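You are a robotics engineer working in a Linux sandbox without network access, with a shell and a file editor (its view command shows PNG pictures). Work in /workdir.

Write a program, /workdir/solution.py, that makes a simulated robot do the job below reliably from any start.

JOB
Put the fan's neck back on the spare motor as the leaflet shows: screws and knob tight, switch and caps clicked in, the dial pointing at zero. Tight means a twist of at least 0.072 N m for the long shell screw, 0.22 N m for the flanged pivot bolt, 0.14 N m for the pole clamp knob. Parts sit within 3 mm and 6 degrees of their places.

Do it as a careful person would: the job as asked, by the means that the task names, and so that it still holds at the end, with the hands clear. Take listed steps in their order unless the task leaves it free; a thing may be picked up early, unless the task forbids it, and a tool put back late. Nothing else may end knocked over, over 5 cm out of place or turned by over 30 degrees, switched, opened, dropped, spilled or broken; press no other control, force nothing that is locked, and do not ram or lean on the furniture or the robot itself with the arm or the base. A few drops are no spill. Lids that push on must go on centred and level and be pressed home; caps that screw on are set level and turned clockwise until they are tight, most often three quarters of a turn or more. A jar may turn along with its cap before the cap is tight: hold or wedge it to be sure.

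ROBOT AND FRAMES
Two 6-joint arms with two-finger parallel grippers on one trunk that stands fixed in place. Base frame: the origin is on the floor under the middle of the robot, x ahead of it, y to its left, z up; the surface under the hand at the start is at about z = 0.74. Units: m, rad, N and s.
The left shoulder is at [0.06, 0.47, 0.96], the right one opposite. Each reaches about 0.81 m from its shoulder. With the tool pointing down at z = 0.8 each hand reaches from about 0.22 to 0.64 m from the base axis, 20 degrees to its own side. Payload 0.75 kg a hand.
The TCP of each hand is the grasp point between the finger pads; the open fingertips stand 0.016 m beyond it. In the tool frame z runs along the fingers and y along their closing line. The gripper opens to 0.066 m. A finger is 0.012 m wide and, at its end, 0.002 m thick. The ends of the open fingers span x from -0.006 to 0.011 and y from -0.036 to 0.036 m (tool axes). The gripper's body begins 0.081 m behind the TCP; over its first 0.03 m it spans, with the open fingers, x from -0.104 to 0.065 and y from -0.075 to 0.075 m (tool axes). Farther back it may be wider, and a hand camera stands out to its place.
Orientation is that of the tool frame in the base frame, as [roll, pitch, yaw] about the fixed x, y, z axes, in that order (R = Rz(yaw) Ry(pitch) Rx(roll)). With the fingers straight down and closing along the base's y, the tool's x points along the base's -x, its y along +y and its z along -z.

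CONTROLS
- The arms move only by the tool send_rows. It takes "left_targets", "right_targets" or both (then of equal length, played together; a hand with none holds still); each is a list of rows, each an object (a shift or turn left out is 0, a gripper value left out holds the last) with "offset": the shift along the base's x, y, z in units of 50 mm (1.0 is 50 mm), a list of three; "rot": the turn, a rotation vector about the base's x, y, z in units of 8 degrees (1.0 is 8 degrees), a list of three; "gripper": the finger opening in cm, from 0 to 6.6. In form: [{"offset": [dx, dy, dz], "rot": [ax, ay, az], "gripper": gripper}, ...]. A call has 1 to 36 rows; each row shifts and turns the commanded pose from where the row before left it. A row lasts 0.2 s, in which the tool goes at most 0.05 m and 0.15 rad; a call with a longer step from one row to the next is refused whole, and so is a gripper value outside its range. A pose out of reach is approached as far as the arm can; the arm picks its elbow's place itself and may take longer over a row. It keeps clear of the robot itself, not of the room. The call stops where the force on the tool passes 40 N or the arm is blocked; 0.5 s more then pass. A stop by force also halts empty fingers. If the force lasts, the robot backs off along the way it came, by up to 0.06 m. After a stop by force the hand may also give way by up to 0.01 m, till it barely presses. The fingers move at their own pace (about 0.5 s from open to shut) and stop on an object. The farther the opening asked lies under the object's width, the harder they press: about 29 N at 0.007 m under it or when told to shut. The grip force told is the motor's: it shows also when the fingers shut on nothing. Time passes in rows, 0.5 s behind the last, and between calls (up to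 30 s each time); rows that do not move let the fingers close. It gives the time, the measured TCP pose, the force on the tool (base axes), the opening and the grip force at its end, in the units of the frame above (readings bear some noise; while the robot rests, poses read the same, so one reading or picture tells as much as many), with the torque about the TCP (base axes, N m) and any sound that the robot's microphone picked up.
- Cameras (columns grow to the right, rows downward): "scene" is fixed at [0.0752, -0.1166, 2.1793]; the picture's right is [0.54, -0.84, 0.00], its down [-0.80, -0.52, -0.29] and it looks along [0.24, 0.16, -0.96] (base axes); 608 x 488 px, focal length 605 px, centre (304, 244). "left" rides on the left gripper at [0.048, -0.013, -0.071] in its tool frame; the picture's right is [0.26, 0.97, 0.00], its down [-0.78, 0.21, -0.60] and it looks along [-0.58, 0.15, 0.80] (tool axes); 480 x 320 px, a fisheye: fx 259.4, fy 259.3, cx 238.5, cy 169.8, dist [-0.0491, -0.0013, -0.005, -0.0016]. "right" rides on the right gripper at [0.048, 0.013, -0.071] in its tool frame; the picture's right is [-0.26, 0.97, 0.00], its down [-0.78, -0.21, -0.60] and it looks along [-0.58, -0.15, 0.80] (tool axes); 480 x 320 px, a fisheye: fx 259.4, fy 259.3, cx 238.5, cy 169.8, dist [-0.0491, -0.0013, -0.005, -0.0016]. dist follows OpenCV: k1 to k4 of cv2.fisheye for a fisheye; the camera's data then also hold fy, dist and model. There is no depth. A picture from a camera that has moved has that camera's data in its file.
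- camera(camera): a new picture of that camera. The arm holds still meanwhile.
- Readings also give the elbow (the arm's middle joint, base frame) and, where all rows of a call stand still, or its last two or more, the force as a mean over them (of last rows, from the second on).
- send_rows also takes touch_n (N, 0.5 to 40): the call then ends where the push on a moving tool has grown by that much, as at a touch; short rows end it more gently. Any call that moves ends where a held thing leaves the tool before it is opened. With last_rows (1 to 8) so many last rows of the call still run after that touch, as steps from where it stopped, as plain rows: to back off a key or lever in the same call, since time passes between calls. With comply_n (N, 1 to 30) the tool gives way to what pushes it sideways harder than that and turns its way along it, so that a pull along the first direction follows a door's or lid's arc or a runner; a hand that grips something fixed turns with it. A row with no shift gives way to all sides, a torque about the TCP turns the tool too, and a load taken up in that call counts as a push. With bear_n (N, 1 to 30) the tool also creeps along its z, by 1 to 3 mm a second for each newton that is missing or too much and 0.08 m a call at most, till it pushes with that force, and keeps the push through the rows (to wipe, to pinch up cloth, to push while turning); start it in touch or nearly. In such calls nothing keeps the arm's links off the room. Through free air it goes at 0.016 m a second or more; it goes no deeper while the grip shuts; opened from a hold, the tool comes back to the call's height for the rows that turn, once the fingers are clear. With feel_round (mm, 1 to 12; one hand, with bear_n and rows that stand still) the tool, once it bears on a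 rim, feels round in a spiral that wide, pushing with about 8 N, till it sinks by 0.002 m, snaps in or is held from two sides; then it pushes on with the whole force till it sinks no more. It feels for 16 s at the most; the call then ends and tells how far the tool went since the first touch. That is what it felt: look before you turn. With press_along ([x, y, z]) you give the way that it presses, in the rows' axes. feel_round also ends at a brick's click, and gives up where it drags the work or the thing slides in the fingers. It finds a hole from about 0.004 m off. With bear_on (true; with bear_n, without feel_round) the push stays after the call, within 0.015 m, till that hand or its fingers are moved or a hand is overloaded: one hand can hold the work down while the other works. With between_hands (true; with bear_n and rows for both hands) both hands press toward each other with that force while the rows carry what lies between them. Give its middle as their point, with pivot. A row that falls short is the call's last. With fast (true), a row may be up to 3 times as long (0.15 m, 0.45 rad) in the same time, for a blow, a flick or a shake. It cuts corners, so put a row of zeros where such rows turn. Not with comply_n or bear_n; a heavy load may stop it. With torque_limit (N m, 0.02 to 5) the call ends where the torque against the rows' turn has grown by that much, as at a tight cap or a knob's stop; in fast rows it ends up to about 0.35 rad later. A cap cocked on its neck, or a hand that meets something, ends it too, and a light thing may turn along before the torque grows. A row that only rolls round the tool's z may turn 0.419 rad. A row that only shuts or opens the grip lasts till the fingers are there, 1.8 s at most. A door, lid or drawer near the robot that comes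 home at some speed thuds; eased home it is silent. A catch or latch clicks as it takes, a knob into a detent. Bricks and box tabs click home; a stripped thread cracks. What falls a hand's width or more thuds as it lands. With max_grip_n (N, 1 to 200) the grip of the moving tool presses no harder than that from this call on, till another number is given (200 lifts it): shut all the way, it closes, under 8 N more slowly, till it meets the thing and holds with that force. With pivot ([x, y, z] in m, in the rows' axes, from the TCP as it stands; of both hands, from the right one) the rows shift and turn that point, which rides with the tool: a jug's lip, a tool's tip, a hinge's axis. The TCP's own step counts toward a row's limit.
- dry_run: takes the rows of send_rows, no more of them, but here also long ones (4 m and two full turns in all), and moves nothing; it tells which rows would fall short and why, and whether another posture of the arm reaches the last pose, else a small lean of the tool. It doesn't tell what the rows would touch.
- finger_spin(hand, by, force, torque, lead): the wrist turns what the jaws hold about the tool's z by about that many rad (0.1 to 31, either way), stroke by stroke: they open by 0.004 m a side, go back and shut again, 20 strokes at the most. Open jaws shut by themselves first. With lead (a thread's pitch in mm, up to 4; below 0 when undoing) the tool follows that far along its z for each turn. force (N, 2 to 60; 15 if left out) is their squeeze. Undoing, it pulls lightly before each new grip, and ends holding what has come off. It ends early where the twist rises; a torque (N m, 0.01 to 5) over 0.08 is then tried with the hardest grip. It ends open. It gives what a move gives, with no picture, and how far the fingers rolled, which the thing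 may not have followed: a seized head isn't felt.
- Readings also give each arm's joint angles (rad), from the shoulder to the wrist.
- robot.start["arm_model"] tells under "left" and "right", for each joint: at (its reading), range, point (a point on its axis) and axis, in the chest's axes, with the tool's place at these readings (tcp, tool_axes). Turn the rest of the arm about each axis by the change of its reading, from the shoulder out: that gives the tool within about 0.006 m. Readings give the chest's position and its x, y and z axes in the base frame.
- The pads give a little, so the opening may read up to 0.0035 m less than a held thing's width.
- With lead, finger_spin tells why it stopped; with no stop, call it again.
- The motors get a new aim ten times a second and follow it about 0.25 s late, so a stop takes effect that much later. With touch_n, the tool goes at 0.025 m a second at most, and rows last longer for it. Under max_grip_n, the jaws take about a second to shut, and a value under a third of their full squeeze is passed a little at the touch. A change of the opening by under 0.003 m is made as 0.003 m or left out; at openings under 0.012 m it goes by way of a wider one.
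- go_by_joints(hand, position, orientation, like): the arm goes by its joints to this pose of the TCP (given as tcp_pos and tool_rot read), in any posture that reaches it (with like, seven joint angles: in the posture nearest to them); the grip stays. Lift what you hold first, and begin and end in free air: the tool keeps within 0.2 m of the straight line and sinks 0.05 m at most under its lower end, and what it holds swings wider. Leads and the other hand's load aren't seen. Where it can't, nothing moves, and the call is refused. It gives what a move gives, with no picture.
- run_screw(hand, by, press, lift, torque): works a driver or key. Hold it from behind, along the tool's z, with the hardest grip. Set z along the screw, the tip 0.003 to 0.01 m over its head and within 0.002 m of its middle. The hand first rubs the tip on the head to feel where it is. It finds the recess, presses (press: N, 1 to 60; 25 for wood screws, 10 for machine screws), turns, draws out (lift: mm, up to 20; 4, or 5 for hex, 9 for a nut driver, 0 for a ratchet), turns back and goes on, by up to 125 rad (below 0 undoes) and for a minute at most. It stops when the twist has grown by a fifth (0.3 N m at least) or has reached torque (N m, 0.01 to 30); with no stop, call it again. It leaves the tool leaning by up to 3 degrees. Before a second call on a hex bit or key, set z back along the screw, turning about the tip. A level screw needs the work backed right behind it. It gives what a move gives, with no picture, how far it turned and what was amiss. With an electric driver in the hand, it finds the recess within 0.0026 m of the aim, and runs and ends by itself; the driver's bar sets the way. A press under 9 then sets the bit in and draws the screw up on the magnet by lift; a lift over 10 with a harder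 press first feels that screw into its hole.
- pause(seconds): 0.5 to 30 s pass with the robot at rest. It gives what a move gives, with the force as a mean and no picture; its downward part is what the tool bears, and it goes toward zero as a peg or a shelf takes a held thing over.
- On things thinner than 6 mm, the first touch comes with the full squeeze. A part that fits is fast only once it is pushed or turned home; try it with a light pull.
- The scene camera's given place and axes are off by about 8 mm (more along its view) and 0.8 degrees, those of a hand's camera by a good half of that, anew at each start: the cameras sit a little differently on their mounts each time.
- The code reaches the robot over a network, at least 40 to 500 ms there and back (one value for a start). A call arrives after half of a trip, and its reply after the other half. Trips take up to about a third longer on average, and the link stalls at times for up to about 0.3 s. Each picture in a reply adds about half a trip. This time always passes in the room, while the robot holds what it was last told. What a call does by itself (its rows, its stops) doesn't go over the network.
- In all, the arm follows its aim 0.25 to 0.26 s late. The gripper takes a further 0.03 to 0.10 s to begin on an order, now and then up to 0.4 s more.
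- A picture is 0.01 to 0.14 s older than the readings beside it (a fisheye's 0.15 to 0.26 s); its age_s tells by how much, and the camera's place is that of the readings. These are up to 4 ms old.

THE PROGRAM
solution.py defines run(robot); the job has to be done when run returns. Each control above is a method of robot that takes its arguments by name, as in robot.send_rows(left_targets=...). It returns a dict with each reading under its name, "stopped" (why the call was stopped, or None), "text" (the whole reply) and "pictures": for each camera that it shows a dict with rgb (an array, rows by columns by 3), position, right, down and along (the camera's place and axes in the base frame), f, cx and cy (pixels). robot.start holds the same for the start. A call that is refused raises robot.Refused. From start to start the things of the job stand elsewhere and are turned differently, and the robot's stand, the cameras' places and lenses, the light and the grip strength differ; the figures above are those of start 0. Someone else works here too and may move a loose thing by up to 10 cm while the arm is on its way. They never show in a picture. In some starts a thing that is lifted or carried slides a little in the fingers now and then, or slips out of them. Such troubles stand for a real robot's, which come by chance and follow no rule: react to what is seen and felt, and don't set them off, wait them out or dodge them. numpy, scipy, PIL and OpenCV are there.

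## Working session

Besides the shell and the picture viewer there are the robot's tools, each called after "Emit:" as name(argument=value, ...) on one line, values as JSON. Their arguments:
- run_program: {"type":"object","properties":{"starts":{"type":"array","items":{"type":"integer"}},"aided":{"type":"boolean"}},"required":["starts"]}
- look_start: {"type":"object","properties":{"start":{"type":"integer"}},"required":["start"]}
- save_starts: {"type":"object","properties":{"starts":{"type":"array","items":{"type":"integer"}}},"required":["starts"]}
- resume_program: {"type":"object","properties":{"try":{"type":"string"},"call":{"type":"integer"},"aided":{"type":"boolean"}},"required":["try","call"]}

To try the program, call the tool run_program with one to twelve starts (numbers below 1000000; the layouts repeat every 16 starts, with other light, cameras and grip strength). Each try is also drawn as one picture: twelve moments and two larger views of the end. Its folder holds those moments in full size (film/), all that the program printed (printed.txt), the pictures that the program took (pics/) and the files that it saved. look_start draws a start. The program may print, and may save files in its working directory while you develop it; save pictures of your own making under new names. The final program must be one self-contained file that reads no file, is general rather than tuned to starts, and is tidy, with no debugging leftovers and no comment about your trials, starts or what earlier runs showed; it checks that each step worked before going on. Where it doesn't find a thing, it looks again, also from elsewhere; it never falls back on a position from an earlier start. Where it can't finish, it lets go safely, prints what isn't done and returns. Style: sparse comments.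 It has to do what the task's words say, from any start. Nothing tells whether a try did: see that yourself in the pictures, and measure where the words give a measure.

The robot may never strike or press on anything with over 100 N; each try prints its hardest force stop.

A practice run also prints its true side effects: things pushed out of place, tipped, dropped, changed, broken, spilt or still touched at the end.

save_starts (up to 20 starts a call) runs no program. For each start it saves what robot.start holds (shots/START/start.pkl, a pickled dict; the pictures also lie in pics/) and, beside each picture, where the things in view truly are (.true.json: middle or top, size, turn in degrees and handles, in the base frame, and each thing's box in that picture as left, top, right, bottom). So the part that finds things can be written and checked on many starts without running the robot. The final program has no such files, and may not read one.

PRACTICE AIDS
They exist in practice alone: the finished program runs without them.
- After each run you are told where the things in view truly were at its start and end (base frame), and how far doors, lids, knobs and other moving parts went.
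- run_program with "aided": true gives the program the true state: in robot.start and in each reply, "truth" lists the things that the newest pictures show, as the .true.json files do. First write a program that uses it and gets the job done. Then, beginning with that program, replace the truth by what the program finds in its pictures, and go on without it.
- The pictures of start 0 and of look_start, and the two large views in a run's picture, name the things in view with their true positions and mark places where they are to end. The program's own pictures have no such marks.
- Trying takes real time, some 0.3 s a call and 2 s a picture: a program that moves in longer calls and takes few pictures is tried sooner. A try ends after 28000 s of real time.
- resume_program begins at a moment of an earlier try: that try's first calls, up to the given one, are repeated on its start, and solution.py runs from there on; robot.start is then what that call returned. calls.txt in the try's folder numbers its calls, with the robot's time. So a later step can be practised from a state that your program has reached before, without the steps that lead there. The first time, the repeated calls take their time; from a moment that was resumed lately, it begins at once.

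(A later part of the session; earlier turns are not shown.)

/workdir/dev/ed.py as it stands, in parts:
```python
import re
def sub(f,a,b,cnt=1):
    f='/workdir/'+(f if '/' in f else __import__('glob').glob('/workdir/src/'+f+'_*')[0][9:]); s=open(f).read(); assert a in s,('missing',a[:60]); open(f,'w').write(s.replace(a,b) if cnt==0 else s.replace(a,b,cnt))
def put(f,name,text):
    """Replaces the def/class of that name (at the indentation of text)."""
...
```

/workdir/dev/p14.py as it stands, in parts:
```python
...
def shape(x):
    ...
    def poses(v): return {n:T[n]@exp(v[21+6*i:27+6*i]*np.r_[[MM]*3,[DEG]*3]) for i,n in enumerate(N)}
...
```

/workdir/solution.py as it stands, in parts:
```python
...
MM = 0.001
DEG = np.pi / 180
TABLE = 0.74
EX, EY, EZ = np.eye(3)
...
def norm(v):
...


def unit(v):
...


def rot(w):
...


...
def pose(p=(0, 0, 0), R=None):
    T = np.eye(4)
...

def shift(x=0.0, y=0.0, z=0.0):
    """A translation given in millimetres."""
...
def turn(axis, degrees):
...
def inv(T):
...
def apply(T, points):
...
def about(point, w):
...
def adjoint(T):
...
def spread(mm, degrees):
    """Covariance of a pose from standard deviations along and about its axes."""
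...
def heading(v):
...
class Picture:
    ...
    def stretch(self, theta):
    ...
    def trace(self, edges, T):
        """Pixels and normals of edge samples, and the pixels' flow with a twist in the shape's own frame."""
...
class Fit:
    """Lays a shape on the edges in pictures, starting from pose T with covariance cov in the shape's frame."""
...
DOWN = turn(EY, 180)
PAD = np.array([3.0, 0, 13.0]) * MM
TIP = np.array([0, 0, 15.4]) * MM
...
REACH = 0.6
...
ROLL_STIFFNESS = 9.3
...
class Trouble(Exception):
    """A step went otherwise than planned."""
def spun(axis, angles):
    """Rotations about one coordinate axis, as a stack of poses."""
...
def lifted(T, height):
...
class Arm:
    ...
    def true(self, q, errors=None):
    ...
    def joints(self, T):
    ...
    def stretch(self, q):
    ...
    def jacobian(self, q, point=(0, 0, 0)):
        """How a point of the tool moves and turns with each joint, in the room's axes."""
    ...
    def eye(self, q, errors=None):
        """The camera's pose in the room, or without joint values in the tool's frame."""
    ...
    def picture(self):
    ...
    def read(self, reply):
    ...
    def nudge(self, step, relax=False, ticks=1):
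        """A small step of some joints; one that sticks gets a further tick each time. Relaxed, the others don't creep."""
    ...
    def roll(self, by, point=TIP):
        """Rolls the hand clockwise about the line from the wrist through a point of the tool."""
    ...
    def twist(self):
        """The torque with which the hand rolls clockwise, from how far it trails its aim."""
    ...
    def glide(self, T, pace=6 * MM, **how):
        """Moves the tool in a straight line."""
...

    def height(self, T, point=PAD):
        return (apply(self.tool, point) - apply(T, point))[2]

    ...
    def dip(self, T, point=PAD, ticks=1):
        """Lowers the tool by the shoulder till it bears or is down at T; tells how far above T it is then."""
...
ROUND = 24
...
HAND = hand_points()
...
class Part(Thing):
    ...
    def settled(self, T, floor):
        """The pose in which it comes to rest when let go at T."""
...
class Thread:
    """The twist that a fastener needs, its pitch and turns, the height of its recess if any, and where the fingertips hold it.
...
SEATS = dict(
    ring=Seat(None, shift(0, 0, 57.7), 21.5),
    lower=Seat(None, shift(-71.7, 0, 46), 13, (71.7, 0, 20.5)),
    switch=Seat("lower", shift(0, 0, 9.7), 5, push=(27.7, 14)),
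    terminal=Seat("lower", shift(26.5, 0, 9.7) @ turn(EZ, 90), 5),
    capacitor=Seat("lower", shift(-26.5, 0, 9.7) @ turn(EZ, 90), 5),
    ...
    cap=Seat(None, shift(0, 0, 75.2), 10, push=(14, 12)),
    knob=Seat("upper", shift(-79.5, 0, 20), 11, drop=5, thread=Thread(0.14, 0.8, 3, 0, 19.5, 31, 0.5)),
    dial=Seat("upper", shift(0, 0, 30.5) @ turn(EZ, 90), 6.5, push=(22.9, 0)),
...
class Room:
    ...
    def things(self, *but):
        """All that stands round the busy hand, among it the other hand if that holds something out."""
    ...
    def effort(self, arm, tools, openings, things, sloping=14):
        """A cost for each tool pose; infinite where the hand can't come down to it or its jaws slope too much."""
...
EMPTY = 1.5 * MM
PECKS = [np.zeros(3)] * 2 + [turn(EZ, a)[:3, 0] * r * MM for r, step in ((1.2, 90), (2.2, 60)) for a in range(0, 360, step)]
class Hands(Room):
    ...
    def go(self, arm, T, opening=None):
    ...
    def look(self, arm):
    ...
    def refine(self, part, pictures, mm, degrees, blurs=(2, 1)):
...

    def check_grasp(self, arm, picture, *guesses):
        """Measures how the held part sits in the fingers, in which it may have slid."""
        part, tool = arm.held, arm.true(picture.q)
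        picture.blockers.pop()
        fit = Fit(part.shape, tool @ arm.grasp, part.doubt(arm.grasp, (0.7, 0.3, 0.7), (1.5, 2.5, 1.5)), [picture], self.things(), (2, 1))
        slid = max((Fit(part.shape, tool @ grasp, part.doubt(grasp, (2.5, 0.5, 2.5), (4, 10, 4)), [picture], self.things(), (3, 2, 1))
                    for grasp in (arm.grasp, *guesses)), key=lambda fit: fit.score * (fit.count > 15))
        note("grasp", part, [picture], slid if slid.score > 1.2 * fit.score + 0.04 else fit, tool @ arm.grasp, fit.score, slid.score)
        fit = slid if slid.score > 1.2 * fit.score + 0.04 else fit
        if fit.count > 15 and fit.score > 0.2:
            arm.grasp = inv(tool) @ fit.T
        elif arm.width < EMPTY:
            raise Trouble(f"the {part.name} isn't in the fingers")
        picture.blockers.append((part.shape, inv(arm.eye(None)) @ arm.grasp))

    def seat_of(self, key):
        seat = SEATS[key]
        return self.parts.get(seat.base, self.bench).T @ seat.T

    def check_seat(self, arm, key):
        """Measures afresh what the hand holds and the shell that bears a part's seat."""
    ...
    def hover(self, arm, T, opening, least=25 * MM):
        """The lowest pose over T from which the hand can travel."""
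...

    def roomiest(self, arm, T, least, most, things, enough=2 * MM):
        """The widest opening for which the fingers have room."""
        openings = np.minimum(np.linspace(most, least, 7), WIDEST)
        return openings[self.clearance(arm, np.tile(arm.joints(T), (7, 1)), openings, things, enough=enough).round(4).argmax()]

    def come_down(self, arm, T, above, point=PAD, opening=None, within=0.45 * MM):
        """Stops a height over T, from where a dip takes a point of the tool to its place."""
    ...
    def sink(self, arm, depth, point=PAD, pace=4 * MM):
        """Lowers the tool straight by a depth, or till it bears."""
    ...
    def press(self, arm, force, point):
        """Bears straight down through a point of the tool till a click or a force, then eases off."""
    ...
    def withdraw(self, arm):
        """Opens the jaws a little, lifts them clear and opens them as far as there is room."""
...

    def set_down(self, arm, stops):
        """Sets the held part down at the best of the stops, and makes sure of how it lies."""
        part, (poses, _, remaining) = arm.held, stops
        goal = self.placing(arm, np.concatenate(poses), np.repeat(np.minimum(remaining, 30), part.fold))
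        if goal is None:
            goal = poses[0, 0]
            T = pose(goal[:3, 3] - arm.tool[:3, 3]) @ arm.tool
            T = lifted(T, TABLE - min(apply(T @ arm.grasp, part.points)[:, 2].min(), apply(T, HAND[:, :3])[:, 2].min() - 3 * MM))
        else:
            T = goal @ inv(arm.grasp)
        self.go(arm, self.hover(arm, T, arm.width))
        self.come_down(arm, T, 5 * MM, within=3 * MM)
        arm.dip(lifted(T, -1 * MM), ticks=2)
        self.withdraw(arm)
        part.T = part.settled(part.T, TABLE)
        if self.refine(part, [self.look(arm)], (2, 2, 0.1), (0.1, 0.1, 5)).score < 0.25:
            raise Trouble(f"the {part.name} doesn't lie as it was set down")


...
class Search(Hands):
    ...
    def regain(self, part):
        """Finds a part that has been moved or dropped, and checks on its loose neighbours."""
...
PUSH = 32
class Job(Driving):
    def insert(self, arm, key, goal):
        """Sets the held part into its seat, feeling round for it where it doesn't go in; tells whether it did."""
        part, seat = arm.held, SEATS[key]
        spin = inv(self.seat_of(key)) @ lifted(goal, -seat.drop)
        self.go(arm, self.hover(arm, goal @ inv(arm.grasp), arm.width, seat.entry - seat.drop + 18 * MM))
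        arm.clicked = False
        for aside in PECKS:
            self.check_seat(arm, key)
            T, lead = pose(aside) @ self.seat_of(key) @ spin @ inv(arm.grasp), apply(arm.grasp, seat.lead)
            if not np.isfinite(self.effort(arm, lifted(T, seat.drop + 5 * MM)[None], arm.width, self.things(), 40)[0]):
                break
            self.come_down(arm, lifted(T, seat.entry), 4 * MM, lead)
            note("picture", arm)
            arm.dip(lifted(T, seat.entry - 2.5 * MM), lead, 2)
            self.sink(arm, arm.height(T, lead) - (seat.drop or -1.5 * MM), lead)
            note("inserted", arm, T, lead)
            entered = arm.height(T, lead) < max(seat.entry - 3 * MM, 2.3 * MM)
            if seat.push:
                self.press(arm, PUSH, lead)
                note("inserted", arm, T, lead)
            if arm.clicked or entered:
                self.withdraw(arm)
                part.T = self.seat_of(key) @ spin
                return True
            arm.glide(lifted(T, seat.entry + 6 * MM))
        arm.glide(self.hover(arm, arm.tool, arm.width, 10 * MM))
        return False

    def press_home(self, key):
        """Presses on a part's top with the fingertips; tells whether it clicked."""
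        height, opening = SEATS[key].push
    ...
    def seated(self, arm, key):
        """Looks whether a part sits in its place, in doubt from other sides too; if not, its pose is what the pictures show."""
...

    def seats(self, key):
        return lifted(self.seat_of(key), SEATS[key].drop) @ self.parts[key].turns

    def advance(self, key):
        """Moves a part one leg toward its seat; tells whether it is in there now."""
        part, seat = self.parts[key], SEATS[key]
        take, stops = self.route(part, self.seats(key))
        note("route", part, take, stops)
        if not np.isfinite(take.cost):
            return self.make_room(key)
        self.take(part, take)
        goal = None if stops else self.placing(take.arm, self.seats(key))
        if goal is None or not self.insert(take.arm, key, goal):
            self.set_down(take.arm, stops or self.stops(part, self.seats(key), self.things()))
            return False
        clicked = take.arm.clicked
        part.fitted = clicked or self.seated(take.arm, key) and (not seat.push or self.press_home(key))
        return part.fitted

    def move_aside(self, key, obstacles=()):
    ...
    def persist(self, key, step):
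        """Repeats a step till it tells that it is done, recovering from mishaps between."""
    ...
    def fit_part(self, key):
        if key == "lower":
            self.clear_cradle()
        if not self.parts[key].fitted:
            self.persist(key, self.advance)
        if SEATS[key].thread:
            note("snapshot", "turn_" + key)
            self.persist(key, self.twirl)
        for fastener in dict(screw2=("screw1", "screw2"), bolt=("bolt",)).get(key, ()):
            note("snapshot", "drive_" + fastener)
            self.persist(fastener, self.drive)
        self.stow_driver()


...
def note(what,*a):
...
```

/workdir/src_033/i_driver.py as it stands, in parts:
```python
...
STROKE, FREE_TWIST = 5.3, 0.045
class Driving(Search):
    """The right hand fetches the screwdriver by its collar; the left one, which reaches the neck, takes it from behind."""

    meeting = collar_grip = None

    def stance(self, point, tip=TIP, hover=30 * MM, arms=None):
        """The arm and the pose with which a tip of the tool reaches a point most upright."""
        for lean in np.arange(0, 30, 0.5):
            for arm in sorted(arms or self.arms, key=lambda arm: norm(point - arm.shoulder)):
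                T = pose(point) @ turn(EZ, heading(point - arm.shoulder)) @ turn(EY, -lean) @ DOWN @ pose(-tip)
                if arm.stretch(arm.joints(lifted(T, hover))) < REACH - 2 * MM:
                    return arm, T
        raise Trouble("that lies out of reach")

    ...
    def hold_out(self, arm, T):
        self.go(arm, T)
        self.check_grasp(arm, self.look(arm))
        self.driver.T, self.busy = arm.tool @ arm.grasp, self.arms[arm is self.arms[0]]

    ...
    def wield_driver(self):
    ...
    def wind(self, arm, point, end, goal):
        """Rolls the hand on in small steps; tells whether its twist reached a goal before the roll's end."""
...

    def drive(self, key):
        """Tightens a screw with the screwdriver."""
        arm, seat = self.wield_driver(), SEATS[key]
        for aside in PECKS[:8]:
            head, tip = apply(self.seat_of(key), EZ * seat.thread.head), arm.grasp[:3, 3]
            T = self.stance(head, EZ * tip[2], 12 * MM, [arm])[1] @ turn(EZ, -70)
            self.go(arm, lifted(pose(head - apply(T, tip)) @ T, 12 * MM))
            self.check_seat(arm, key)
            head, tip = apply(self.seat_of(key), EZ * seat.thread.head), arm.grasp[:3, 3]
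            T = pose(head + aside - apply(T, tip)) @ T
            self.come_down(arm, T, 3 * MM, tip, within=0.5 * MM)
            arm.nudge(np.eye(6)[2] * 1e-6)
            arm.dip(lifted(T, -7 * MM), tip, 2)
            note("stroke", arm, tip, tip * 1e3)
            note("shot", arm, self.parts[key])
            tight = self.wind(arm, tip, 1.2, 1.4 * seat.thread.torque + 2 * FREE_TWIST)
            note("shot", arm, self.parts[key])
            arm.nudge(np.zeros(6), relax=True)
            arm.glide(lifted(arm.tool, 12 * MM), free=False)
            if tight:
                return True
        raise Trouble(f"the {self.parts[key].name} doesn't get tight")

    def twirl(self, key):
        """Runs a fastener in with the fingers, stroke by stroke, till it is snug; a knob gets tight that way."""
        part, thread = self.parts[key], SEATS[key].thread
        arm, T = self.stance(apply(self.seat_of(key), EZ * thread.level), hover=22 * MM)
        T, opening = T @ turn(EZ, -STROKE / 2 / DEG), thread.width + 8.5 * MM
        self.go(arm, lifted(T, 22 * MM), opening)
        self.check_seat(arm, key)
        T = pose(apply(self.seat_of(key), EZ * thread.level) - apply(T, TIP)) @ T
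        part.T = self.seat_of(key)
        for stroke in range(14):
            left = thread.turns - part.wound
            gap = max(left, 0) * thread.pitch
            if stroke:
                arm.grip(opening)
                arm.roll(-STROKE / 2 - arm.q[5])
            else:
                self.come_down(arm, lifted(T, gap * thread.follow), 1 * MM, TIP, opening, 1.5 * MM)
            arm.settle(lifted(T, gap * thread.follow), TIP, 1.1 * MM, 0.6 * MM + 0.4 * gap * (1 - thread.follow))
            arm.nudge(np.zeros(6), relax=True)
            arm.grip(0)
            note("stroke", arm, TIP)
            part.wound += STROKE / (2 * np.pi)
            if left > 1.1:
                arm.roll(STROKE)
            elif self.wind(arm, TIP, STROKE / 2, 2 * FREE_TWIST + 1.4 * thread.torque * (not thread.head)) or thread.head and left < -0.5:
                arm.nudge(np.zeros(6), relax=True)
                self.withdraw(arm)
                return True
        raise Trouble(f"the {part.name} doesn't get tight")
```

View /workdir/v/a.png

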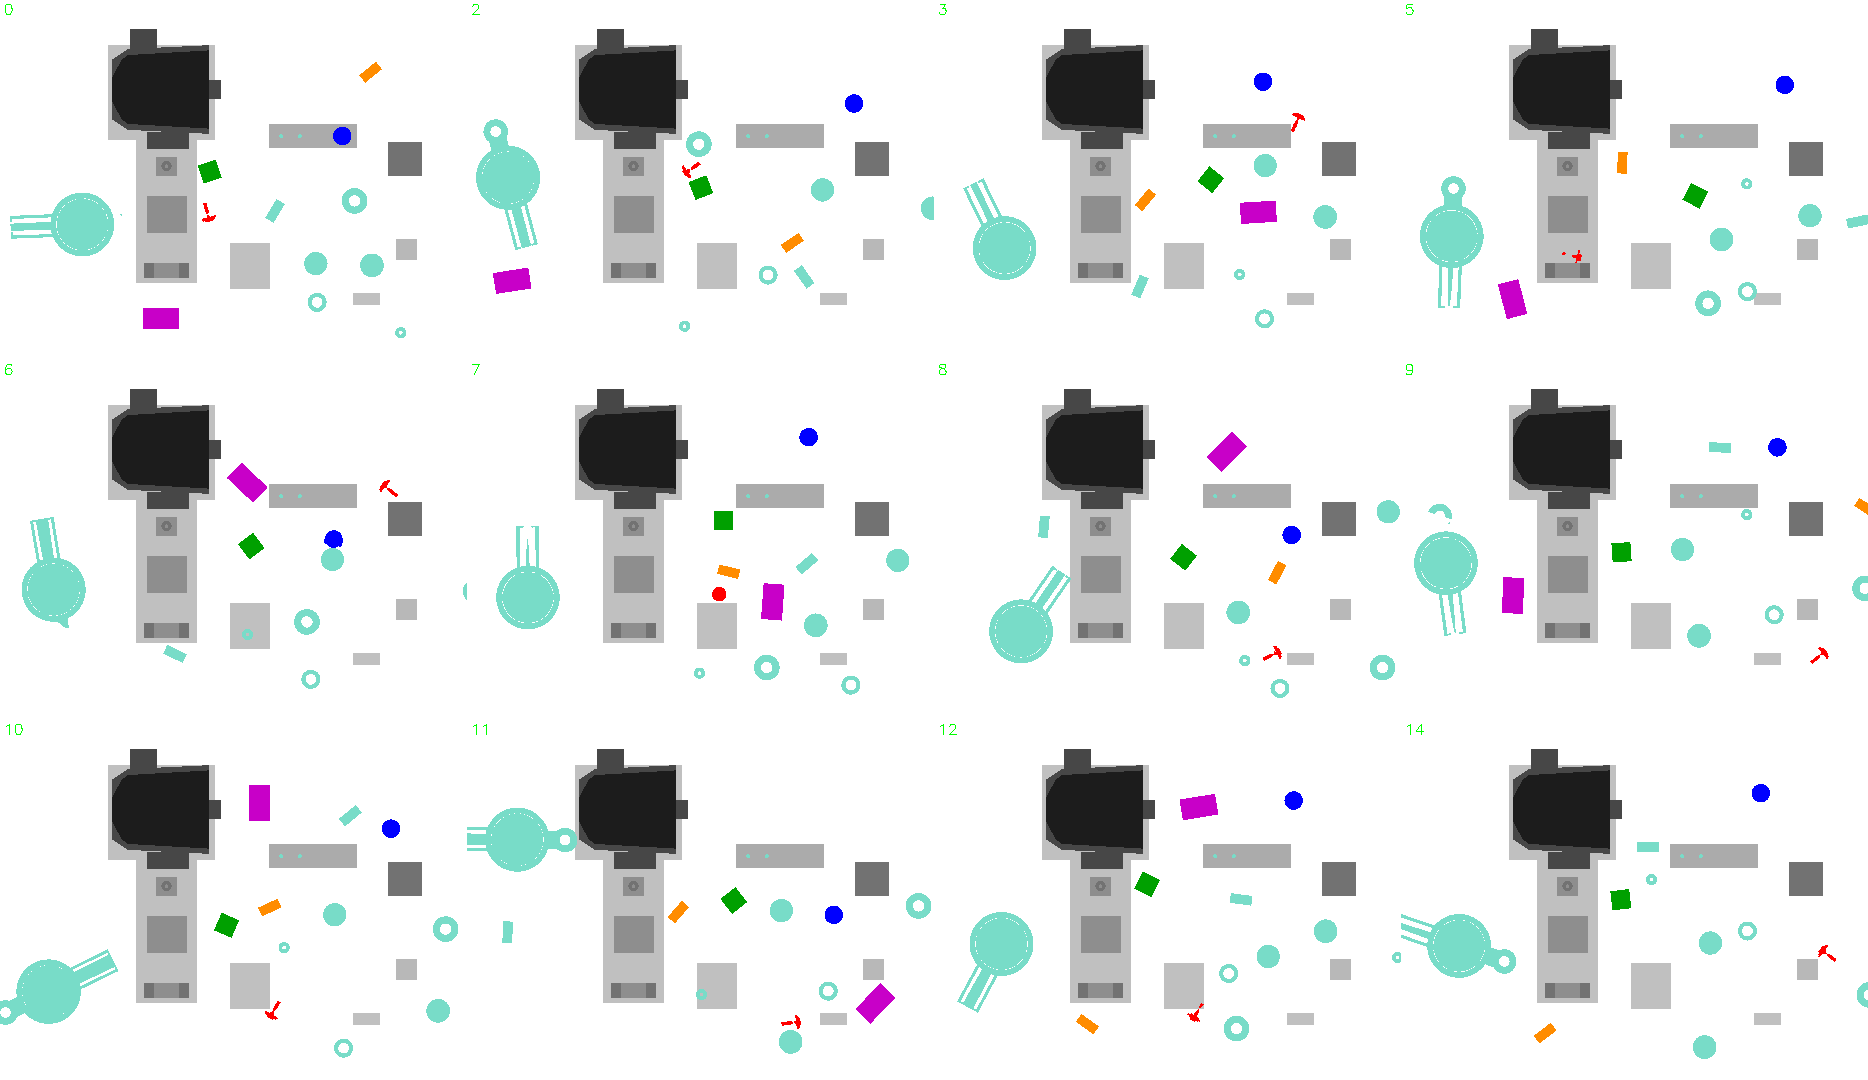

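```bash
cd /workdir/dev; export OMP_NUM_THREADS=1 OPENBLAS_NUM_THREADS=1; python - <<'E'
from ed import *
sub('d','''    def height(self, T, point=PAD):''','''    def rise(self, height, point=PAD):
        """Lifts the tool by the shoulder alone."""
        T = lifted(self.tool, height)
        for _ in range(6):
            if self.height(T, point) < -0.25 * height:
                self.nudge(np.eye(6)[1] * self.height(T, point) / -self.jacobian(self.q, point)[2, 1], ticks=2)

    def height(self, T, point=PAD):''')
put('g','placing','''
    def placing(self, arm, poses, lead, costs=0, leans=(2, 4, 6)):
        """The handiest of some poses for the held part, or None. At need it leans about its point `lead`, as if turned in the fingers."""
        for lean, rise in ((0, 1), (0, 4), *((lean, 4) for lean in leans)):
            tools = np.concatenate([poses @ inv(arm.grasp) @ about(apply(arm.grasp, lead), EY * way * lean * DEG) for way in (1, -1)])
            cost = self.effort(arm, lifted(tools, rise * MM), arm.width + 4 * MM, self.things(), 35).reshape(2, -1) + costs
            if np.isfinite(cost).any():
                return tools[(cost.ravel() + 0.05 * np.abs(arm.joints(tools)[:, 5] - arm.q[5])).argmin()] @ arm.grasp
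        return None
''')
put('g','set_down','''
    def set_down(self, arm, stops):
        """Sets the held part down at the best of the stops, and makes sure of how it lies."""
        part, (poses, _, remaining) = arm.held, stops
        costs = np.repeat(np.minimum(remaining, 30), part.fold)
        goal = self.placing(arm, np.concatenate(poses), part.shape.middle, costs, (4, 8, 15, 25, 40, 60))
        T = self.stance(poses[0, 0, :3, 3], arms=[arm])[1] if goal is None else goal @ inv(arm.grasp)
        jaws = HAND[:, :3] + HAND[:, 3:4] * EY * arm.width
        T = lifted(T, TABLE - min(apply(T @ arm.grasp, part.points)[:, 2].min(), apply(T, jaws)[:, 2].min()))
        self.go(arm, self.hover(arm, T, arm.width))
        self.come_down(arm, T, 5 * MM, within=3 * MM)
        arm.dip(lifted(T, -1 * MM), ticks=2)
        self.withdraw(arm)
        part.T = part.settled(part.T, TABLE)
        if self.refine(part, [self.look(arm)], (2, 2, 0.1), (0.1, 0.1, 5)).score < 0.25:
            raise Trouble(f"the {part.name} doesn't lie as it was set down")
''')
put('g','check_grasp','''
    def check_grasp(self, arm, picture, *guesses):
        """Measures how the held part sits in the fingers, in which it may have slid."""
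        part, tool = arm.held, arm.true(picture.q)
        picture.blockers.pop()
        fit = Fit(part.shape, tool @ arm.grasp, part.doubt(arm.grasp, (0.7, 0.3, 0.7), (1.5, 2.5, 1.5)), [picture], self.things(), (2, 1))
        far = [shift(z=z) @ about(PAD, EY * a * DEG) @ arm.grasp for z, a in ((-6, 0), (6, 0), (12, 0), (0, -18), (0, 18))]
        for grasps in ((arm.grasp, *guesses), far):
            slid = max((Fit(part.shape, tool @ grasp, part.doubt(grasp, (2.5, 0.5, 2.5), (4, 10, 4), PAD), [picture], self.things(), (3, 2, 1))
                        for grasp in grasps), key=lambda fit: fit.score * (fit.count > 15))
            if slid.score > 1.2 * fit.score + 0.04 and slid.count > 0.5 * fit.count:
                fit = slid
        note("grasp", part, [picture], fit, tool @ arm.grasp)
        if fit.count > 15 and fit.score > 0.2:
            arm.grasp = inv(tool) @ fit.T
        elif arm.width < EMPTY:
            raise Trouble(f"the {part.name} isn't in the fingers")
        picture.blockers.append((part.shape, inv(arm.eye(None)) @ arm.grasp))
''')
put('e','doubt','''
    def doubt(self, T, mm, degrees, point=None):
        """Covariance in the part's frame, from deviations about its middle or a point, in the axes that T is given in."""
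        A = adjoint(inv(T) @ pose(apply(T, self.shape.middle) if point is None else point))
        A[5] *= self.fold != ROUND
        return A @ spread(mm, degrees) @ A.T
''')
put('i','stance','')
sub('g','''    def roomiest(self''','''    def stance(self, point, tip=TIP, hover=30 * MM, arms=None, roll=0.0):
        """The arm and the pose with which a tip of the tool reaches a point most upright."""
        aslant = pose(R=rot(np.cross(unit(tip + EZ * self.busy.links[2]), EZ))) @ pose(-tip)
        for lean in np.arange(0, 30, 0.5):
            for arm in sorted(arms or self.arms, key=lambda arm: norm(point - arm.shoulder)):
                T = pose(point) @ turn(EZ, heading(point - arm.shoulder)) @ turn(EY, -lean) @ DOWN @ spun(2, roll) @ aslant
                if arm.stretch(arm.joints(lifted(T, hover))) < REACH - 3 * MM:
                    return arm, T
        raise Trouble("that lies out of reach")

    def roomiest(self''')
sub('i','''    meeting = collar_grip = None

''','''    meeting = collar_grip = None

''')
put('i','drive','''
    def drive(self, key):
        """Tightens a screw with the screwdriver."""
        arm, thread, misses = self.wield_driver(), SEATS[key].thread, 0
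        for _ in range(10):
            self.go(arm, lifted(self.stance(apply(self.seat_of(key), EZ * thread.head), arm.grasp[:3, 3], 14 * MM, [arm], -1.2)[1], 12 * MM))
            self.check_seat(arm, key)
            tip = arm.grasp[:3, 3]
            T = self.stance(apply(self.seat_of(key), EZ * thread.head) + PECKS[misses], tip, 14 * MM, [arm], -1.2)[1]
            self.come_down(arm, T, 3 * MM, tip, within=0.5 * MM)
            arm.nudge(np.eye(6)[2] * 1e-6)
            arm.dip(lifted(T, -7 * MM), tip, 2)
            note("stroke", arm, tip, tip * 1e3)
            tight = self.wind(arm, tip, 1.2, 1.4 * thread.torque + 2 * FREE_TWIST)
            misses += arm.height(T, tip) > -0.8 * MM
            note("shot", arm, self.parts[key])
            self.draw_bit(arm, tip)
            if tight:
                self.check_seat(arm, key)
                return True
        raise Trouble(f"the {self.parts[key].name} doesn't get tight")

    def draw_bit(self, arm, tip):
        """Under a twist the bit wedges in the recess and lifts the work, so it is unwound and wiggled on its way out."""
        arm.roll(-0.05 - max(arm.twist(), 0) / ROLL_STIFFNESS, tip)
        arm.nudge(np.zeros(6), relax=True)
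        arm.rise(3 * MM, tip)
        note("shot", arm, self.driver)
        for by in (0.05, -0.05):
            arm.roll(by, tip)
        arm.rise(10 * MM, tip)
''')
sub('i','''hover=22 * MM)
        T, opening = T @ turn(EZ, -STROKE / 2 / DEG), thread.width + 8.5 * MM''','''hover=22 * MM, roll=-STROKE / 2)
        opening = thread.width + 8.5 * MM''')
put('j','insert','''
    def insert(self, arm, key, goal):
        """Sets the held part into its seat, feeling round for it where it doesn't go in; tells whether it did."""
        part, seat = arm.held, SEATS[key]
        spin = max(part.turns, key=lambda spin: np.trace(inv(goal) @ self.seat_of(key) @ spin))
        self.go(arm, self.hover(arm, goal @ inv(arm.grasp), arm.width, seat.entry - seat.drop + 18 * MM))
        arm.clicked = False
        for aside in PECKS:
            self.check_seat(arm, key)
            goal = self.placing(arm, pose(aside + EZ * seat.drop) @ self.seat_of(key) @ spin[None], seat.lead)
            if goal is None:
                break
            T, lead = lifted(goal, -seat.drop) @ inv(arm.grasp), apply(arm.grasp, seat.lead)
            self.come_down(arm, lifted(T, seat.entry), 4 * MM, lead)
            note("picture", arm)
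            arm.dip(lifted(T, seat.entry - 2.5 * MM), lead, 2)
            self.sink(arm, arm.height(T, lead) - (seat.drop or -1.5 * MM), lead)
            note("inserted", arm, T, lead)
            entered = arm.height(T, lead) < max(seat.entry - 3 * MM, 2.3 * MM)
            if seat.push:
                self.press(arm, PUSH, lead)
                note("inserted", arm, T, lead)
            if arm.clicked or entered:
                self.withdraw(arm)
                part.T = self.seat_of(key) @ spin
                return True
            arm.glide(lifted(T, seat.entry + 6 * MM))
        arm.glide(self.hover(arm, arm.tool, arm.width, 10 * MM))
        return False
''')
sub('j','self.placing(take.arm, self.seats(key))','self.placing(take.arm, self.seats(key), seat.lead)')
sub('j','''        self.withdraw(arm)
        if not part.fitted:
            self.regain(part)''','''        self.withdraw(arm)
        if part.T is not None and not part.fitted and norm(apply(part.T - self.seat_of(key), part.shape.middle)[:2]) < 8 * MM:
            part.T = max(self.seat_of(key) @ part.turns, key=lambda T: np.trace(inv(T) @ part.T))
            self.confirm(arm, key)
        if not part.fitted:
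            self.regain(part)''')
sub('j','''        clicked = take.arm.clicked
        part.fitted = clicked or self.seated(take.arm, key) and (not seat.push or self.press_home(key))
        return part.fitted
''','''        part.fitted = take.arm.clicked
        return part.fitted or self.confirm(take.arm, key)
''')
sub('j','''    def seats(self, key):''','''    def confirm(self, arm, key):
        self.parts[key].fitted = self.seated(arm, key) and (not SEATS[key].push or self.press_home(key))
        return self.parts[key].fitted

    def seats(self, key):''')
sub('j','''        part, seat = self.parts[key], SEATS[key]
        take, stops = self.route''','''        part, seat = self.parts[key], SEATS[key]
        if part.fitted:
            return True
        if part.T is None:
            self.regain(part)
        take, stops = self.route''')
sub('j','''        if not self.parts[key].fitted:
            self.persist(key, self.advance)''','''        self.persist(key, self.advance)''')
sub('e','Thread(0.14, 0.8, 3, 0','Thread(0.14, 0.8, 1, 0')
E
sed -n 1,16p ../src/i_driver.py; python mk.py m_job.py "dict(limit=4200,calls=330)"; python -c "
import ast;ast.parse(open('/workdir/solution.py').read())"; python t3.py 1
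```

```text
# ---------------------------------------------------------------- the screwdriver

COLLAR, HANDLE, SUNK = 109 * MM, 153 * MM, 64 * MM
STROKE, FREE_TWIST = 5.3, 0.045


class Driving(Search):
    """The right hand fetches the screwdriver by its collar; the left one, which reaches the neck, takes it from behind."""

    meeting = collar_grip = None

    def first_free(self, arm, tools, moves, things, load=None, enough=15 * MM):
        """The first of some tool poses that leaves the hand room, also after each of some moves, or else the roomiest."""
        spare = np.full(len(tools), enough)
1 capa:R38/38L0/0(4) 23.6s
```

Emit:
run_program(starts=[69,70,71,72,73,74,75,76,78,79,80,93], aided=true)

```text
start 69: the simulator could not run this start; take another

start 70: the simulator could not run this start; take another

start 71: the program ran to its end; ended at 1541 s after 1070 calls; force stops 0; side effects: neck driver is still touched; picture: runs/034_start71/film.png
truly, at the start (base frame, m): toothed tilt ring middle [0.298, 0.03, 0.744], turned -64.0 degrees; lower neck shell middle [0.412, 0.389, 0.757], turned 90.0 degrees; black capacitor middle [0.454, -0.03, 0.755], turned -50.0 degrees; orange terminal block middle [0.441, 0.087, 0.752], turned 76.0 degrees; black pole sleeve middle [0.396, 0.021, 0.756], turned 86.0 degrees; upper neck shell middle [0.439, 0.626, 0.758], turned -145.0 degrees; red fibre washer middle [0.271, -0.096, 0.742], turned -62.0 degrees; rotary speed switch middle [0.518, 0.112, 0.754], turned 90.0 degrees; flanged pivot bolt middle [0.408, 0.101, 0.755], turned -7.0 degrees; grey pivot cap middle [0.361, -0.043, 0.747], turned -80.0 degrees; pointer dial middle [0.458, -0.167, 0.751], turned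 1.0 degrees; rubber cord bush middle [0.289, 0.131, 0.749], turned -165.0 degrees; pole clamp knob middle [0.644, -0.033, 0.753], turned 115.0 degrees; yellow cross screwdriver middle [0.519, -0.125, 0.848], turned 83.0 degrees
truly, at the end (base frame, m): toothed tilt ring middle [0.509, 0.23, 0.802], turned -17.0 degrees; lower neck shell middle [0.429, 0.229, 0.803], turned -89.0 degrees; black pole sleeve middle [0.365, 0.228, 0.815], turned 91.0 degrees; upper neck shell middle [0.409, 0.228, 0.834], turned -89.0 degrees; red fibre washer middle [0.271, -0.096, 0.742], turned -62.0 degrees; rotary speed switch middle [0.438, 0.229, 0.827], turned -89.0 degrees; long shell screw middle [0.438, 0.264, 0.827], turned -91.0 degrees; long shell screw middle [0.439, 0.194, 0.827], turned -154.0 degrees; flanged pivot bolt middle [0.408, 0.101, 0.755], turned -7.0 degrees; grey pivot cap middle [0.361, -0.043, 0.747], turned -80.0 degrees; pointer dial middle [0.458, -0.167, 0.751], turned 1.0 degrees; rubber cord bush middle [0.289, 0.131, 0.749], turned -165.0 degrees; pole clamp knob middle [0.644, -0.033, 0.753], turned 115.0 degrees; yellow cross screwdriver middle [0.268, 0.024, 0.906], turned 111.0 degrees
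FAILED screw2 that lies out of reach

start 72: the program did not end by itself; ended at 139 s after 73 calls; force stops 0; side effects: none; picture: runs/034_start72/film.png
truly, at the start (base frame, m): toothed tilt ring middle [0.298, -0.193, 0.744], turned -39.0 degrees; lower neck shell middle [0.359, 0.344, 0.757], turned 55.0 degrees; black capacitor middle [0.509, 0.315, 0.755], turned -6.0 degrees; orange terminal block middle [0.44, -0.035, 0.752], turned 152.0 degrees; black pole sleeve middle [0.622, 0.04, 0.756], turned 44.0 degrees; upper neck shell middle [0.349, 0.564, 0.758], turned 127.0 degrees; red fibre washer middle [0.266, -0.04, 0.742], turned -85.0 degrees; rotary speed switch middle [0.474, 0.119, 0.754], turned 52.0 degrees; flanged pivot bolt middle [0.317, -0.027, 0.747], turned 148.0 degrees; grey pivot cap middle [0.38, 0.023, 0.747], turned -152.0 degrees; pointer dial middle [0.531, -0.202, 0.751], turned -5.0 degrees; rubber cord bush middle [0.308, 0.013, 0.749], turned -105.0 degrees; pole clamp knob middle [0.497, -0.057, 0.753], turned 174.0 degrees; yellow cross screwdriver middle [0.519, -0.125, 0.848], turned 83.0 degrees; new propeller middle [0.368, -0.516, 0.757], turned -40.0 degrees
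truly, at the end (base frame, m): toothed tilt ring middle [0.298, -0.193, 0.744], turned -39.0 degrees; lower neck shell middle [0.359, 0.344, 0.757], turned 55.0 degrees; black capacitor middle [0.509, 0.315, 0.755], turned -6.0 degrees; orange terminal block middle [0.44, -0.035, 0.752], turned 152.0 degrees; black pole sleeve middle [0.622, 0.04, 0.756], turned 44.0 degrees; upper neck shell middle [0.349, 0.564, 0.758], turned 127.0 degrees; red fibre washer middle [0.266, -0.04, 0.742], turned -85.0 degrees; rotary speed switch middle [0.474, 0.119, 0.754], turned 52.0 degrees; flanged pivot bolt middle [0.317, -0.027, 0.747], turned 148.0 degrees; grey pivot cap middle [0.38, 0.023, 0.747], turned -152.0 degrees; pointer dial middle [0.531, -0.202, 0.751], turned -5.0 degrees; rubber cord bush middle [0.308, 0.013, 0.749], turned -105.0 degrees; pole clamp knob middle [0.497, -0.057, 0.753], turned 174.0 degrees; new propeller middle [0.368, -0.516, 0.757], turned -40.0 degrees; leaflet middle [0.674, 0.61, 0.873], turned -96.0 degrees; black guard pin middle [0.391, -0.71, 0.876], turned -90.0 degrees

start 73: the program ran to its end; ended at 1775 s after 1007 calls; force stops 0; side effects: neck driver is still touched; picture: runs/034_start73/film.png
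truly, at the start (base frame, m): toothed tilt ring middle [0.367, -0.167, 0.744], turned 95.0 degrees; lower neck shell middle [0.396, 0.461, 0.757], turned -82.0 degrees; black capacitor middle [0.578, 0.051, 0.755], turned -94.0 degrees; orange terminal block middle [0.487, -0.168, 0.752], turned -123.0 degrees; black pole sleeve middle [0.356, 0.361, 0.756], turned 87.0 degrees; upper neck shell middle [0.419, 0.655, 0.758], turned -67.0 degrees; red fibre washer middle [0.328, -0.03, 0.742], turned -77.0 degrees; rotary speed switch middle [0.438, 0.2, 0.754], turned 4.0 degrees; long shell screw middle [0.505, 0.08, 0.766], turned -90.0 degrees; flanged pivot bolt middle [0.264, -0.096, 0.747], turned 158.0 degrees; grey pivot cap middle [0.296, 0.083, 0.747], turned 63.0 degrees; pointer dial middle [0.425, 0.108, 0.751], turned -66.0 degrees; rubber cord bush middle [0.477, 0.011, 0.749], turned -108.0 degrees; pole clamp knob middle [0.578, -0.035, 0.753], turned 175.0 degrees; yellow cross screwdriver middle [0.469, -0.075, 0.848], turned 83.0 degrees
truly, at the end (base frame, m): lower neck shell middle [0.379, 0.281, 0.803], turned -91.0 degrees; upper neck shell middle [0.359, 0.281, 0.834], turned -90.0 degrees; red fibre washer middle [0.328, -0.03, 0.742], turned -77.0 degrees; rotary speed switch middle [0.387, 0.281, 0.827], turned -90.0 degrees; long shell screw middle [0.356, 0.369, 0.743], turned 42.0 degrees; long shell screw middle [0.387, 0.246, 0.831], turned 107.0 degrees; flanged pivot bolt middle [0.264, -0.096, 0.747], turned 158.0 degrees; grey pivot cap middle [0.296, 0.083, 0.747], turned 63.0 degrees; pointer dial middle [0.425, 0.108, 0.751], turned -66.0 degrees; rubber cord bush middle [0.477, 0.011, 0.749], turned -108.0 degrees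; pole clamp knob middle [0.578, -0.035, 0.753], turned 175.0 degrees; yellow cross screwdriver middle [0.374, 0.302, 0.953], turned 48.0 degrees; new propeller middle [0.318, -0.466, 0.757], turned -40.0 degrees; cracked propeller middle [0.408, -0.779, 0.874], turned -70.0 degrees; small rear guard middle [0.415, -0.77, 0.855], turned -90.0 degrees; black guard pin middle [0.532, -0.77, 0.876], turned -90.0 degrees
et('mark',s.n)>CFG.get('calls',260): raise SystemExit('limit')
                                                                                             ^^^^^^^^^^^^^^^^^^^^^^^^^
SystemExit: limit

start 74: the program ran to its end; ended at 2024 s after 1185 calls; force stops 1, the hardest at 40 N; side effects: neck driver is still touched; picture: runs/034_start74/film.png
truly, at the start (base frame, m): toothed tilt ring middle [0.445, -0.339, 0.744], turned 69.0 degrees; lower neck shell middle [0.355, 0.249, 0.757], turned 26.0 degrees; black capacitor middle [0.615, -0.196, 0.755], turned 129.0 degrees; orange terminal block middle [0.478, -0.075, 0.752], turned 114.0 degrees; black pole sleeve middle [0.635, -0.059, 0.756], turned 90.0 degrees; upper neck shell middle [0.431, 0.461, 0.758], turned 110.0 degrees; red fibre washer middle [0.267, -0.186, 0.742], turned -80.0 degrees; rotary speed switch middle [0.467, -0.017, 0.754], turned -23.0 degrees; flanged pivot bolt middle [0.324, -0.081, 0.747], turned 3.0 degrees; grey pivot cap middle [0.323, -0.328, 0.747], turned 98.0 degrees; pointer dial middle [0.467, -0.172, 0.751], turned -6.0 degrees; rubber cord bush middle [0.417, -0.097, 0.749], turned -174.0 degrees; pole clamp knob middle [0.596, -0.257, 0.753], turned 165.0 degrees; yellow cross screwdriver middle [0.519, -0.275, 0.848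], turned 83.0 degrees
truly, at the end (base frame, m): lower neck shell middle [0.429, 0.081, 0.803], turned -91.0 degrees; upper neck shell middle [0.408, 0.082, 0.834], turned -91.0 degrees; red fibre washer middle [0.267, -0.186, 0.742], turned -80.0 degrees; long shell screw middle [0.443, 0.076, 0.849], turned 153.0 degrees; flanged pivot bolt middle [0.324, -0.081, 0.747], turned 3.0 degrees; grey pivot cap middle [0.323, -0.328, 0.747], turned 98.0 degrees; pointer dial middle [0.467, -0.172, 0.751], turned -6.0 degrees; rubber cord bush middle [0.417, -0.097, 0.749], turned -174.0 degrees; pole clamp knob middle [0.596, -0.257, 0.753], turned 165.0 degrees; yellow cross screwdriver middle [0.436, 0.073, 0.941], turned -80.0 degrees; new propeller middle [0.368, -0.666, 0.757], turned -40.0 degrees
et('mark',s.n)>CFG.get('calls',260): raise SystemExit('limit')
                                                                                             ^^^^^^^^^^^^^^^^^^^^^^^^^
SystemExit: limit

start 75: the simulator could not run this start; take another

start 76: the program ran to its end; ended at 3241 s after 1814 calls; force stops 1, the hardest at 40 N; side effects: neck clamp is still touched; picture: runs/034_start76/film.png
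truly, at the start (base frame, m): toothed tilt ring middle [0.296, -0.024, 0.744], turned 44.0 degrees; lower neck shell middle [0.416, 0.333, 0.757], turned -118.0 degrees; black capacitor middle [0.49, -0.031, 0.755], turned -98.0 degrees; orange terminal block middle [0.303, 0.2, 0.752], turned 54.0 degrees; black pole sleeve middle [0.628, 0.032, 0.756], turned -171.0 degrees; upper neck shell middle [0.361, 0.579, 0.758], turned -83.0 degrees; red fibre washer middle [0.38, -0.013, 0.742], turned -93.0 degrees; rotary speed switch middle [0.498, 0.118, 0.754], turned 153.0 degrees; long shell screw middle [0.555, 0.008, 0.766], turned -90.0 degrees; long shell screw middle [0.555, -0.02, 0.766], turned -90.0 degrees; flanged pivot bolt middle [0.321, 0.035, 0.749], turned -100.0 degrees; grey pivot cap middle [0.442, -0.158, 0.747], turned -41.0 degrees; pointer dial middle [0.404, -0.072, 0.751], turned -119.0 degrees; rubber cord bush middle [0.403, -0.266, 0.749], turned -106.0 degrees; pole clamp knob middle [0.638, -0.11, 0.753], turned -64.0 degrees; yellow cross screwdriver middle [0.519, -0.175, 0.848], turned 83.0 degrees
truly, at the end (base frame, m): toothed tilt ring middle [0.51, 0.18, 0.802], turned 91.0 degrees; lower neck shell middle [0.429, 0.18, 0.803], turned -90.0 degrees; black pole sleeve middle [0.628, 0.032, 0.756], turned -171.0 degrees; upper neck shell middle [0.408, 0.18, 0.834], turned -90.0 degrees; rotary speed switch middle [0.437, 0.18, 0.827], turned 90.0 degrees; long shell screw middle [0.437, 0.215, 0.827], turned -117.0 degrees; long shell screw middle [0.437, 0.145, 0.827], turned -136.0 degrees; grey pivot cap middle [0.51, 0.18, 0.823], turned 36.0 degrees; pointer dial middle [0.404, -0.072, 0.751], turned -119.0 degrees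; rubber cord bush middle [0.466, 0.18, 0.856], turned -47.0 degrees; pole clamp knob middle [0.357, 0.181, 0.851], turned 154.0 degrees; new propeller middle [0.368, -0.566, 0.757], turned -40.0 degrees; black guard pin middle [0.391, -0.76, 0.876], turned -90.0 degrees; yellow cross screwdriver middle [0.519, -0.176, 0.848], turned 85.0 degrees; cracked propeller middle [0.458, -0.879, 0.874], turned -70.0 degrees
FAILED sleeve there is no way to take the pole sleeve
et('mark',s.n)>CFG.get('calls',260): raise SystemExit('limit')
                                                                                             ^^^^^^^^^^^^^^^^^^^^^^^^^
SystemExit: limit

start 78: the program ran to its end; ended at 3098 s after 2002 calls; force stops 1, the hardest at 40 N; side effects: neck clamp is still touched; picture: runs/034_start78/film.png
truly, at the start (base frame, m): toothed tilt ring middle [0.347, -0.323, 0.744], turned 141.0 degrees; lower neck shell middle [0.423, 0.301, 0.757], turned 161.0 degrees; black capacitor middle [0.568, 0.01, 0.755], turned 92.0 degrees; orange terminal block middle [0.289, 0.163, 0.752], turned 127.0 degrees; black pole sleeve middle [0.448, -0.384, 0.756], turned 113.0 degrees; upper neck shell middle [0.472, 0.559, 0.758], turned -120.0 degrees; red fibre washer middle [0.443, -0.14, 0.742], turned -83.0 degrees; rotary speed switch middle [0.473, 0.048, 0.754], turned -173.0 degrees; flanged pivot bolt middle [0.405, -0.259, 0.747], turned -166.0 degrees; grey pivot cap middle [0.268, -0.076, 0.747], turned -19.0 degrees; pointer dial middle [0.424, -0.085, 0.751], turned -84.0 degrees; rubber cord bush middle [0.519, 0.004, 0.749], turned 130.0 degrees; pole clamp knob middle [0.65, -0.16, 0.753], turned 57.0 degrees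; yellow cross screwdriver middle [0.519, -0.225, 0.848], turned 83.0 degrees
truly, at the end (base frame, m): toothed tilt ring middle [0.51, 0.13, 0.802], turned -114.0 degrees; lower neck shell middle [0.429, 0.131, 0.803], turned -91.0 degrees; upper neck shell middle [0.409, 0.131, 0.834], turned -91.0 degrees; rotary speed switch middle [0.438, 0.131, 0.827], turned 90.0 degrees; long shell screw middle [0.438, 0.166, 0.827], turned -133.0 degrees; long shell screw middle [0.437, 0.096, 0.827], turned -105.0 degrees; grey pivot cap middle [0.51, 0.13, 0.823], turned 46.0 degrees; pointer dial middle [0.424, -0.085, 0.751], turned -84.0 degrees; rubber cord bush middle [0.467, 0.13, 0.856], turned 129.0 degrees; pole clamp knob middle [0.358, 0.132, 0.853], turned 146.0 degrees; new propeller middle [0.368, -0.616, 0.757], turned -40.0 degrees; yellow cross screwdriver middle [0.52, -0.226, 0.848], turned 94.0 degrees; black guard pin middle [0.392, -0.81, 0.876], turned -90.0 degrees
et('mark',s.n)>CFG.get('calls',260): raise SystemExit('limit')
                                                                                             ^^^^^^^^^^^^^^^^^^^^^^^^^
SystemExit: limit

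start 79: the program ran to its end; ended at 1380 s after 914 calls; force stops 0; side effects: neck driver is still touched; picture: runs/034_start79/film.png
truly, at the start (base frame, m): toothed tilt ring middle [0.386, -0.28, 0.744], turned -112.0 degrees; lower neck shell middle [0.445, 0.368, 0.757], turned -53.0 degrees; black capacitor middle [0.381, 0.058, 0.755], turned 163.0 degrees; orange terminal block middle [0.383, -0.026, 0.752], turned 95.0 degrees; black pole sleeve middle [0.26, 0.284, 0.756], turned -175.0 degrees; upper neck shell middle [0.329, 0.558, 0.758], turned 104.0 degrees; red fibre washer middle [0.307, -0.085, 0.742], turned -62.0 degrees; rotary speed switch middle [0.451, 0.046, 0.754], turned -146.0 degrees; flanged pivot bolt middle [0.542, -0.093, 0.747], turned 16.0 degrees; grey pivot cap middle [0.367, -0.108, 0.747], turned 79.0 degrees; pointer dial middle [0.428, -0.107, 0.751], turned -122.0 degrees; rubber cord bush middle [0.29, 0.117, 0.749], turned -1.0 degrees; pole clamp knob middle [0.531, -0.16, 0.753], turned 46.0 degrees; yellow cross screwdriver middle [0.469, -0.175, 0.848], turned 83.0 degrees
truly, at the end (base frame, m): lower neck shell middle [0.379, 0.181, 0.803], turned -91.0 degrees; upper neck shell middle [0.359, 0.181, 0.834], turned -91.0 degrees; red fibre washer middle [0.307, -0.085, 0.742], turned -62.0 degrees; rotary speed switch middle [0.388, 0.181, 0.827], turned 90.0 degrees; long shell screw middle [0.505, 0.008, 0.766], turned -90.0 degrees; long shell screw middle [0.387, 0.146, 0.827], turned -57.0 degrees; flanged pivot bolt middle [0.542, -0.093, 0.747], turned 16.0 degrees; grey pivot cap middle [0.367, -0.108, 0.747], turned 79.0 degrees; pointer dial middle [0.428, -0.107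, 0.751], turned -122.0 degrees; rubber cord bush middle [0.29, 0.117, 0.749], turned -1.0 degrees; pole clamp knob middle [0.531, -0.16, 0.753], turned 46.0 degrees; yellow cross screwdriver middle [0.38, 0.21, 0.962], turned 163.0 degrees; new propeller middle [0.318, -0.566, 0.757], turned -40.0 degrees; black guard pin middle [0.342, -0.76, 0.876], turned -90.0 degrees; cracked propeller middle [0.409, -0.879, 0.874], turned -70.0 degrees; small rear guard middle [0.415, -0.87, 0.855], turned -90.0 degrees
FAILED screw1 there is no way to take the left shell screw
et('mark',s.n)>CFG.get('calls',260): raise SystemExit('limit')
                                                                                             ^^^^^^^^^^^^^^^^^^^^^^^^^
SystemExit: limit

start 80: the program ran to its end; ended at 3013 s after 2047 calls; force stops 0; side effects: neck clamp is still touched; picture: runs/034_start80/film.png
truly, at the start (base frame, m): toothed tilt ring middle [0.457, -0.153, 0.744], turned -11.0 degrees; lower neck shell middle [0.422, 0.265, 0.757], turned -178.0 degrees; black capacitor middle [0.443, -0.033, 0.755], turned 148.0 degrees; orange terminal block middle [0.651, -0.177, 0.752], turned 129.0 degrees; black pole sleeve middle [0.282, 0.139, 0.756], turned 0.0 degrees; upper neck shell middle [0.369, 0.482, 0.758], turned 23.0 degrees; red fibre washer middle [0.305, -0.096, 0.742], turned -71.0 degrees; rotary speed switch middle [0.507, 0.049, 0.754], turned -71.0 degrees; flanged pivot bolt middle [0.441, 0.069, 0.747], turned 49.0 degrees; grey pivot cap middle [0.361, -0.179, 0.747], turned -90.0 degrees; pointer dial middle [0.364, -0.094, 0.751], turned -29.0 degrees; rubber cord bush middle [0.26, -0.222, 0.749], turned -77.0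 degrees; pole clamp knob middle [0.555, -0.134, 0.769], turned -90.0 degrees; yellow cross screwdriver middle [0.519, -0.225, 0.848], turned 83.0 degrees
truly, at the end (base frame, m): toothed tilt ring middle [0.51, 0.129, 0.802], turned 78.0 degrees; lower neck shell middle [0.429, 0.131, 0.803], turned -91.0 degrees; upper neck shell middle [0.408, 0.131, 0.834], turned -91.0 degrees; rotary speed switch middle [0.438, 0.131, 0.827], turned -180.0 degrees; long shell screw middle [0.438, 0.166, 0.827], turned 180.0 degrees; long shell screw middle [0.438, 0.096, 0.827], turned -65.0 degrees; grey pivot cap middle [0.51, 0.13, 0.823], turned -30.0 degrees; pointer dial middle [0.364, -0.094, 0.751], turned -29.0 degrees; rubber cord bush middle [0.466, 0.13, 0.856], turned -27.0 degrees; pole clamp knob middle [0.357, 0.132, 0.855], turned -111.0 degrees; new propeller middle [0.368, -0.616, 0.757], turned -40.0 degrees; yellow cross screwdriver middle [0.519, -0.226, 0.848], turned 73.0 degrees
et('mark',s.n)>CFG.get('calls',260): raise SystemExit('limit')
                                                                                             ^^^^^^^^^^^^^^^^^^^^^^^^^
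SystemExit: limit

start 93: the program ran to its end; ended at 1364 s after 926 calls; force stops 0; side effects: neck driver is still touched; picture: runs/034_start93/film.png
truly, at the start (base frame, m): toothed tilt ring middle [0.695, -0.307, 0.744], turned -5.0 degrees; lower neck shell middle [0.494, 0.167, 0.757], turned -82.0 degrees; black capacitor middle [0.384, -0.395, 0.755], turned 152.0 degrees; orange terminal block middle [0.328, 0.12, 0.752], turned 139.0 degrees; black pole sleeve middle [0.663, -0.205, 0.756], turned -48.0 degrees; upper neck shell middle [0.404, 0.382, 0.758], turned 144.0 degrees; red fibre washer middle [0.334, -0.329, 0.742], turned -103.0 degrees; rotary speed switch middle [0.484, -0.085, 0.754], turned -2.0 degrees; flanged pivot bolt middle [0.66, -0.266, 0.747], turned -81.0 degrees; grey pivot cap middle [0.385, -0.243, 0.747], turned 70.0 degrees; pointer dial middle [0.501, -0.264, 0.751], turned 38.0 degrees; rubber cord bush middle [0.521, -0.136, 0.749], turned 126.0 degrees; pole clamp knob middle [0.482, -0.19, 0.753], turned 154.0 degrees; yellow cross screwdriver middle [0.519, -0.325, 0.848], turned 83.0 degrees
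truly, at the end (base frame, m): lower neck shell middle [0.429, 0.031, 0.803], turned -91.0 degrees; upper neck shell middle [0.408, 0.031, 0.834], turned -91.0 degrees; red fibre washer middle [0.334, -0.329, 0.742], turned -103.0 degrees; long shell screw middle [0.503, -0.084, 0.743], turned 41.0 degrees; flanged pivot bolt middle [0.66, -0.266, 0.747], turned -81.0 degrees; grey pivot cap middle [0.385, -0.243, 0.747], turned 70.0 degrees; pointer dial middle [0.501, -0.264, 0.751], turned 38.0 degrees; rubber cord bush middle [0.521, -0.136, 0.749], turned 126.0 degrees; pole clamp knob middle [0.482, -0.19, 0.753], turned 154.0 degrees; yellow cross screwdriver middle [0.296, 0.044, 0.897], turned 86.0 degrees
FAILED screw2 the screwdriver isn't where it was
```

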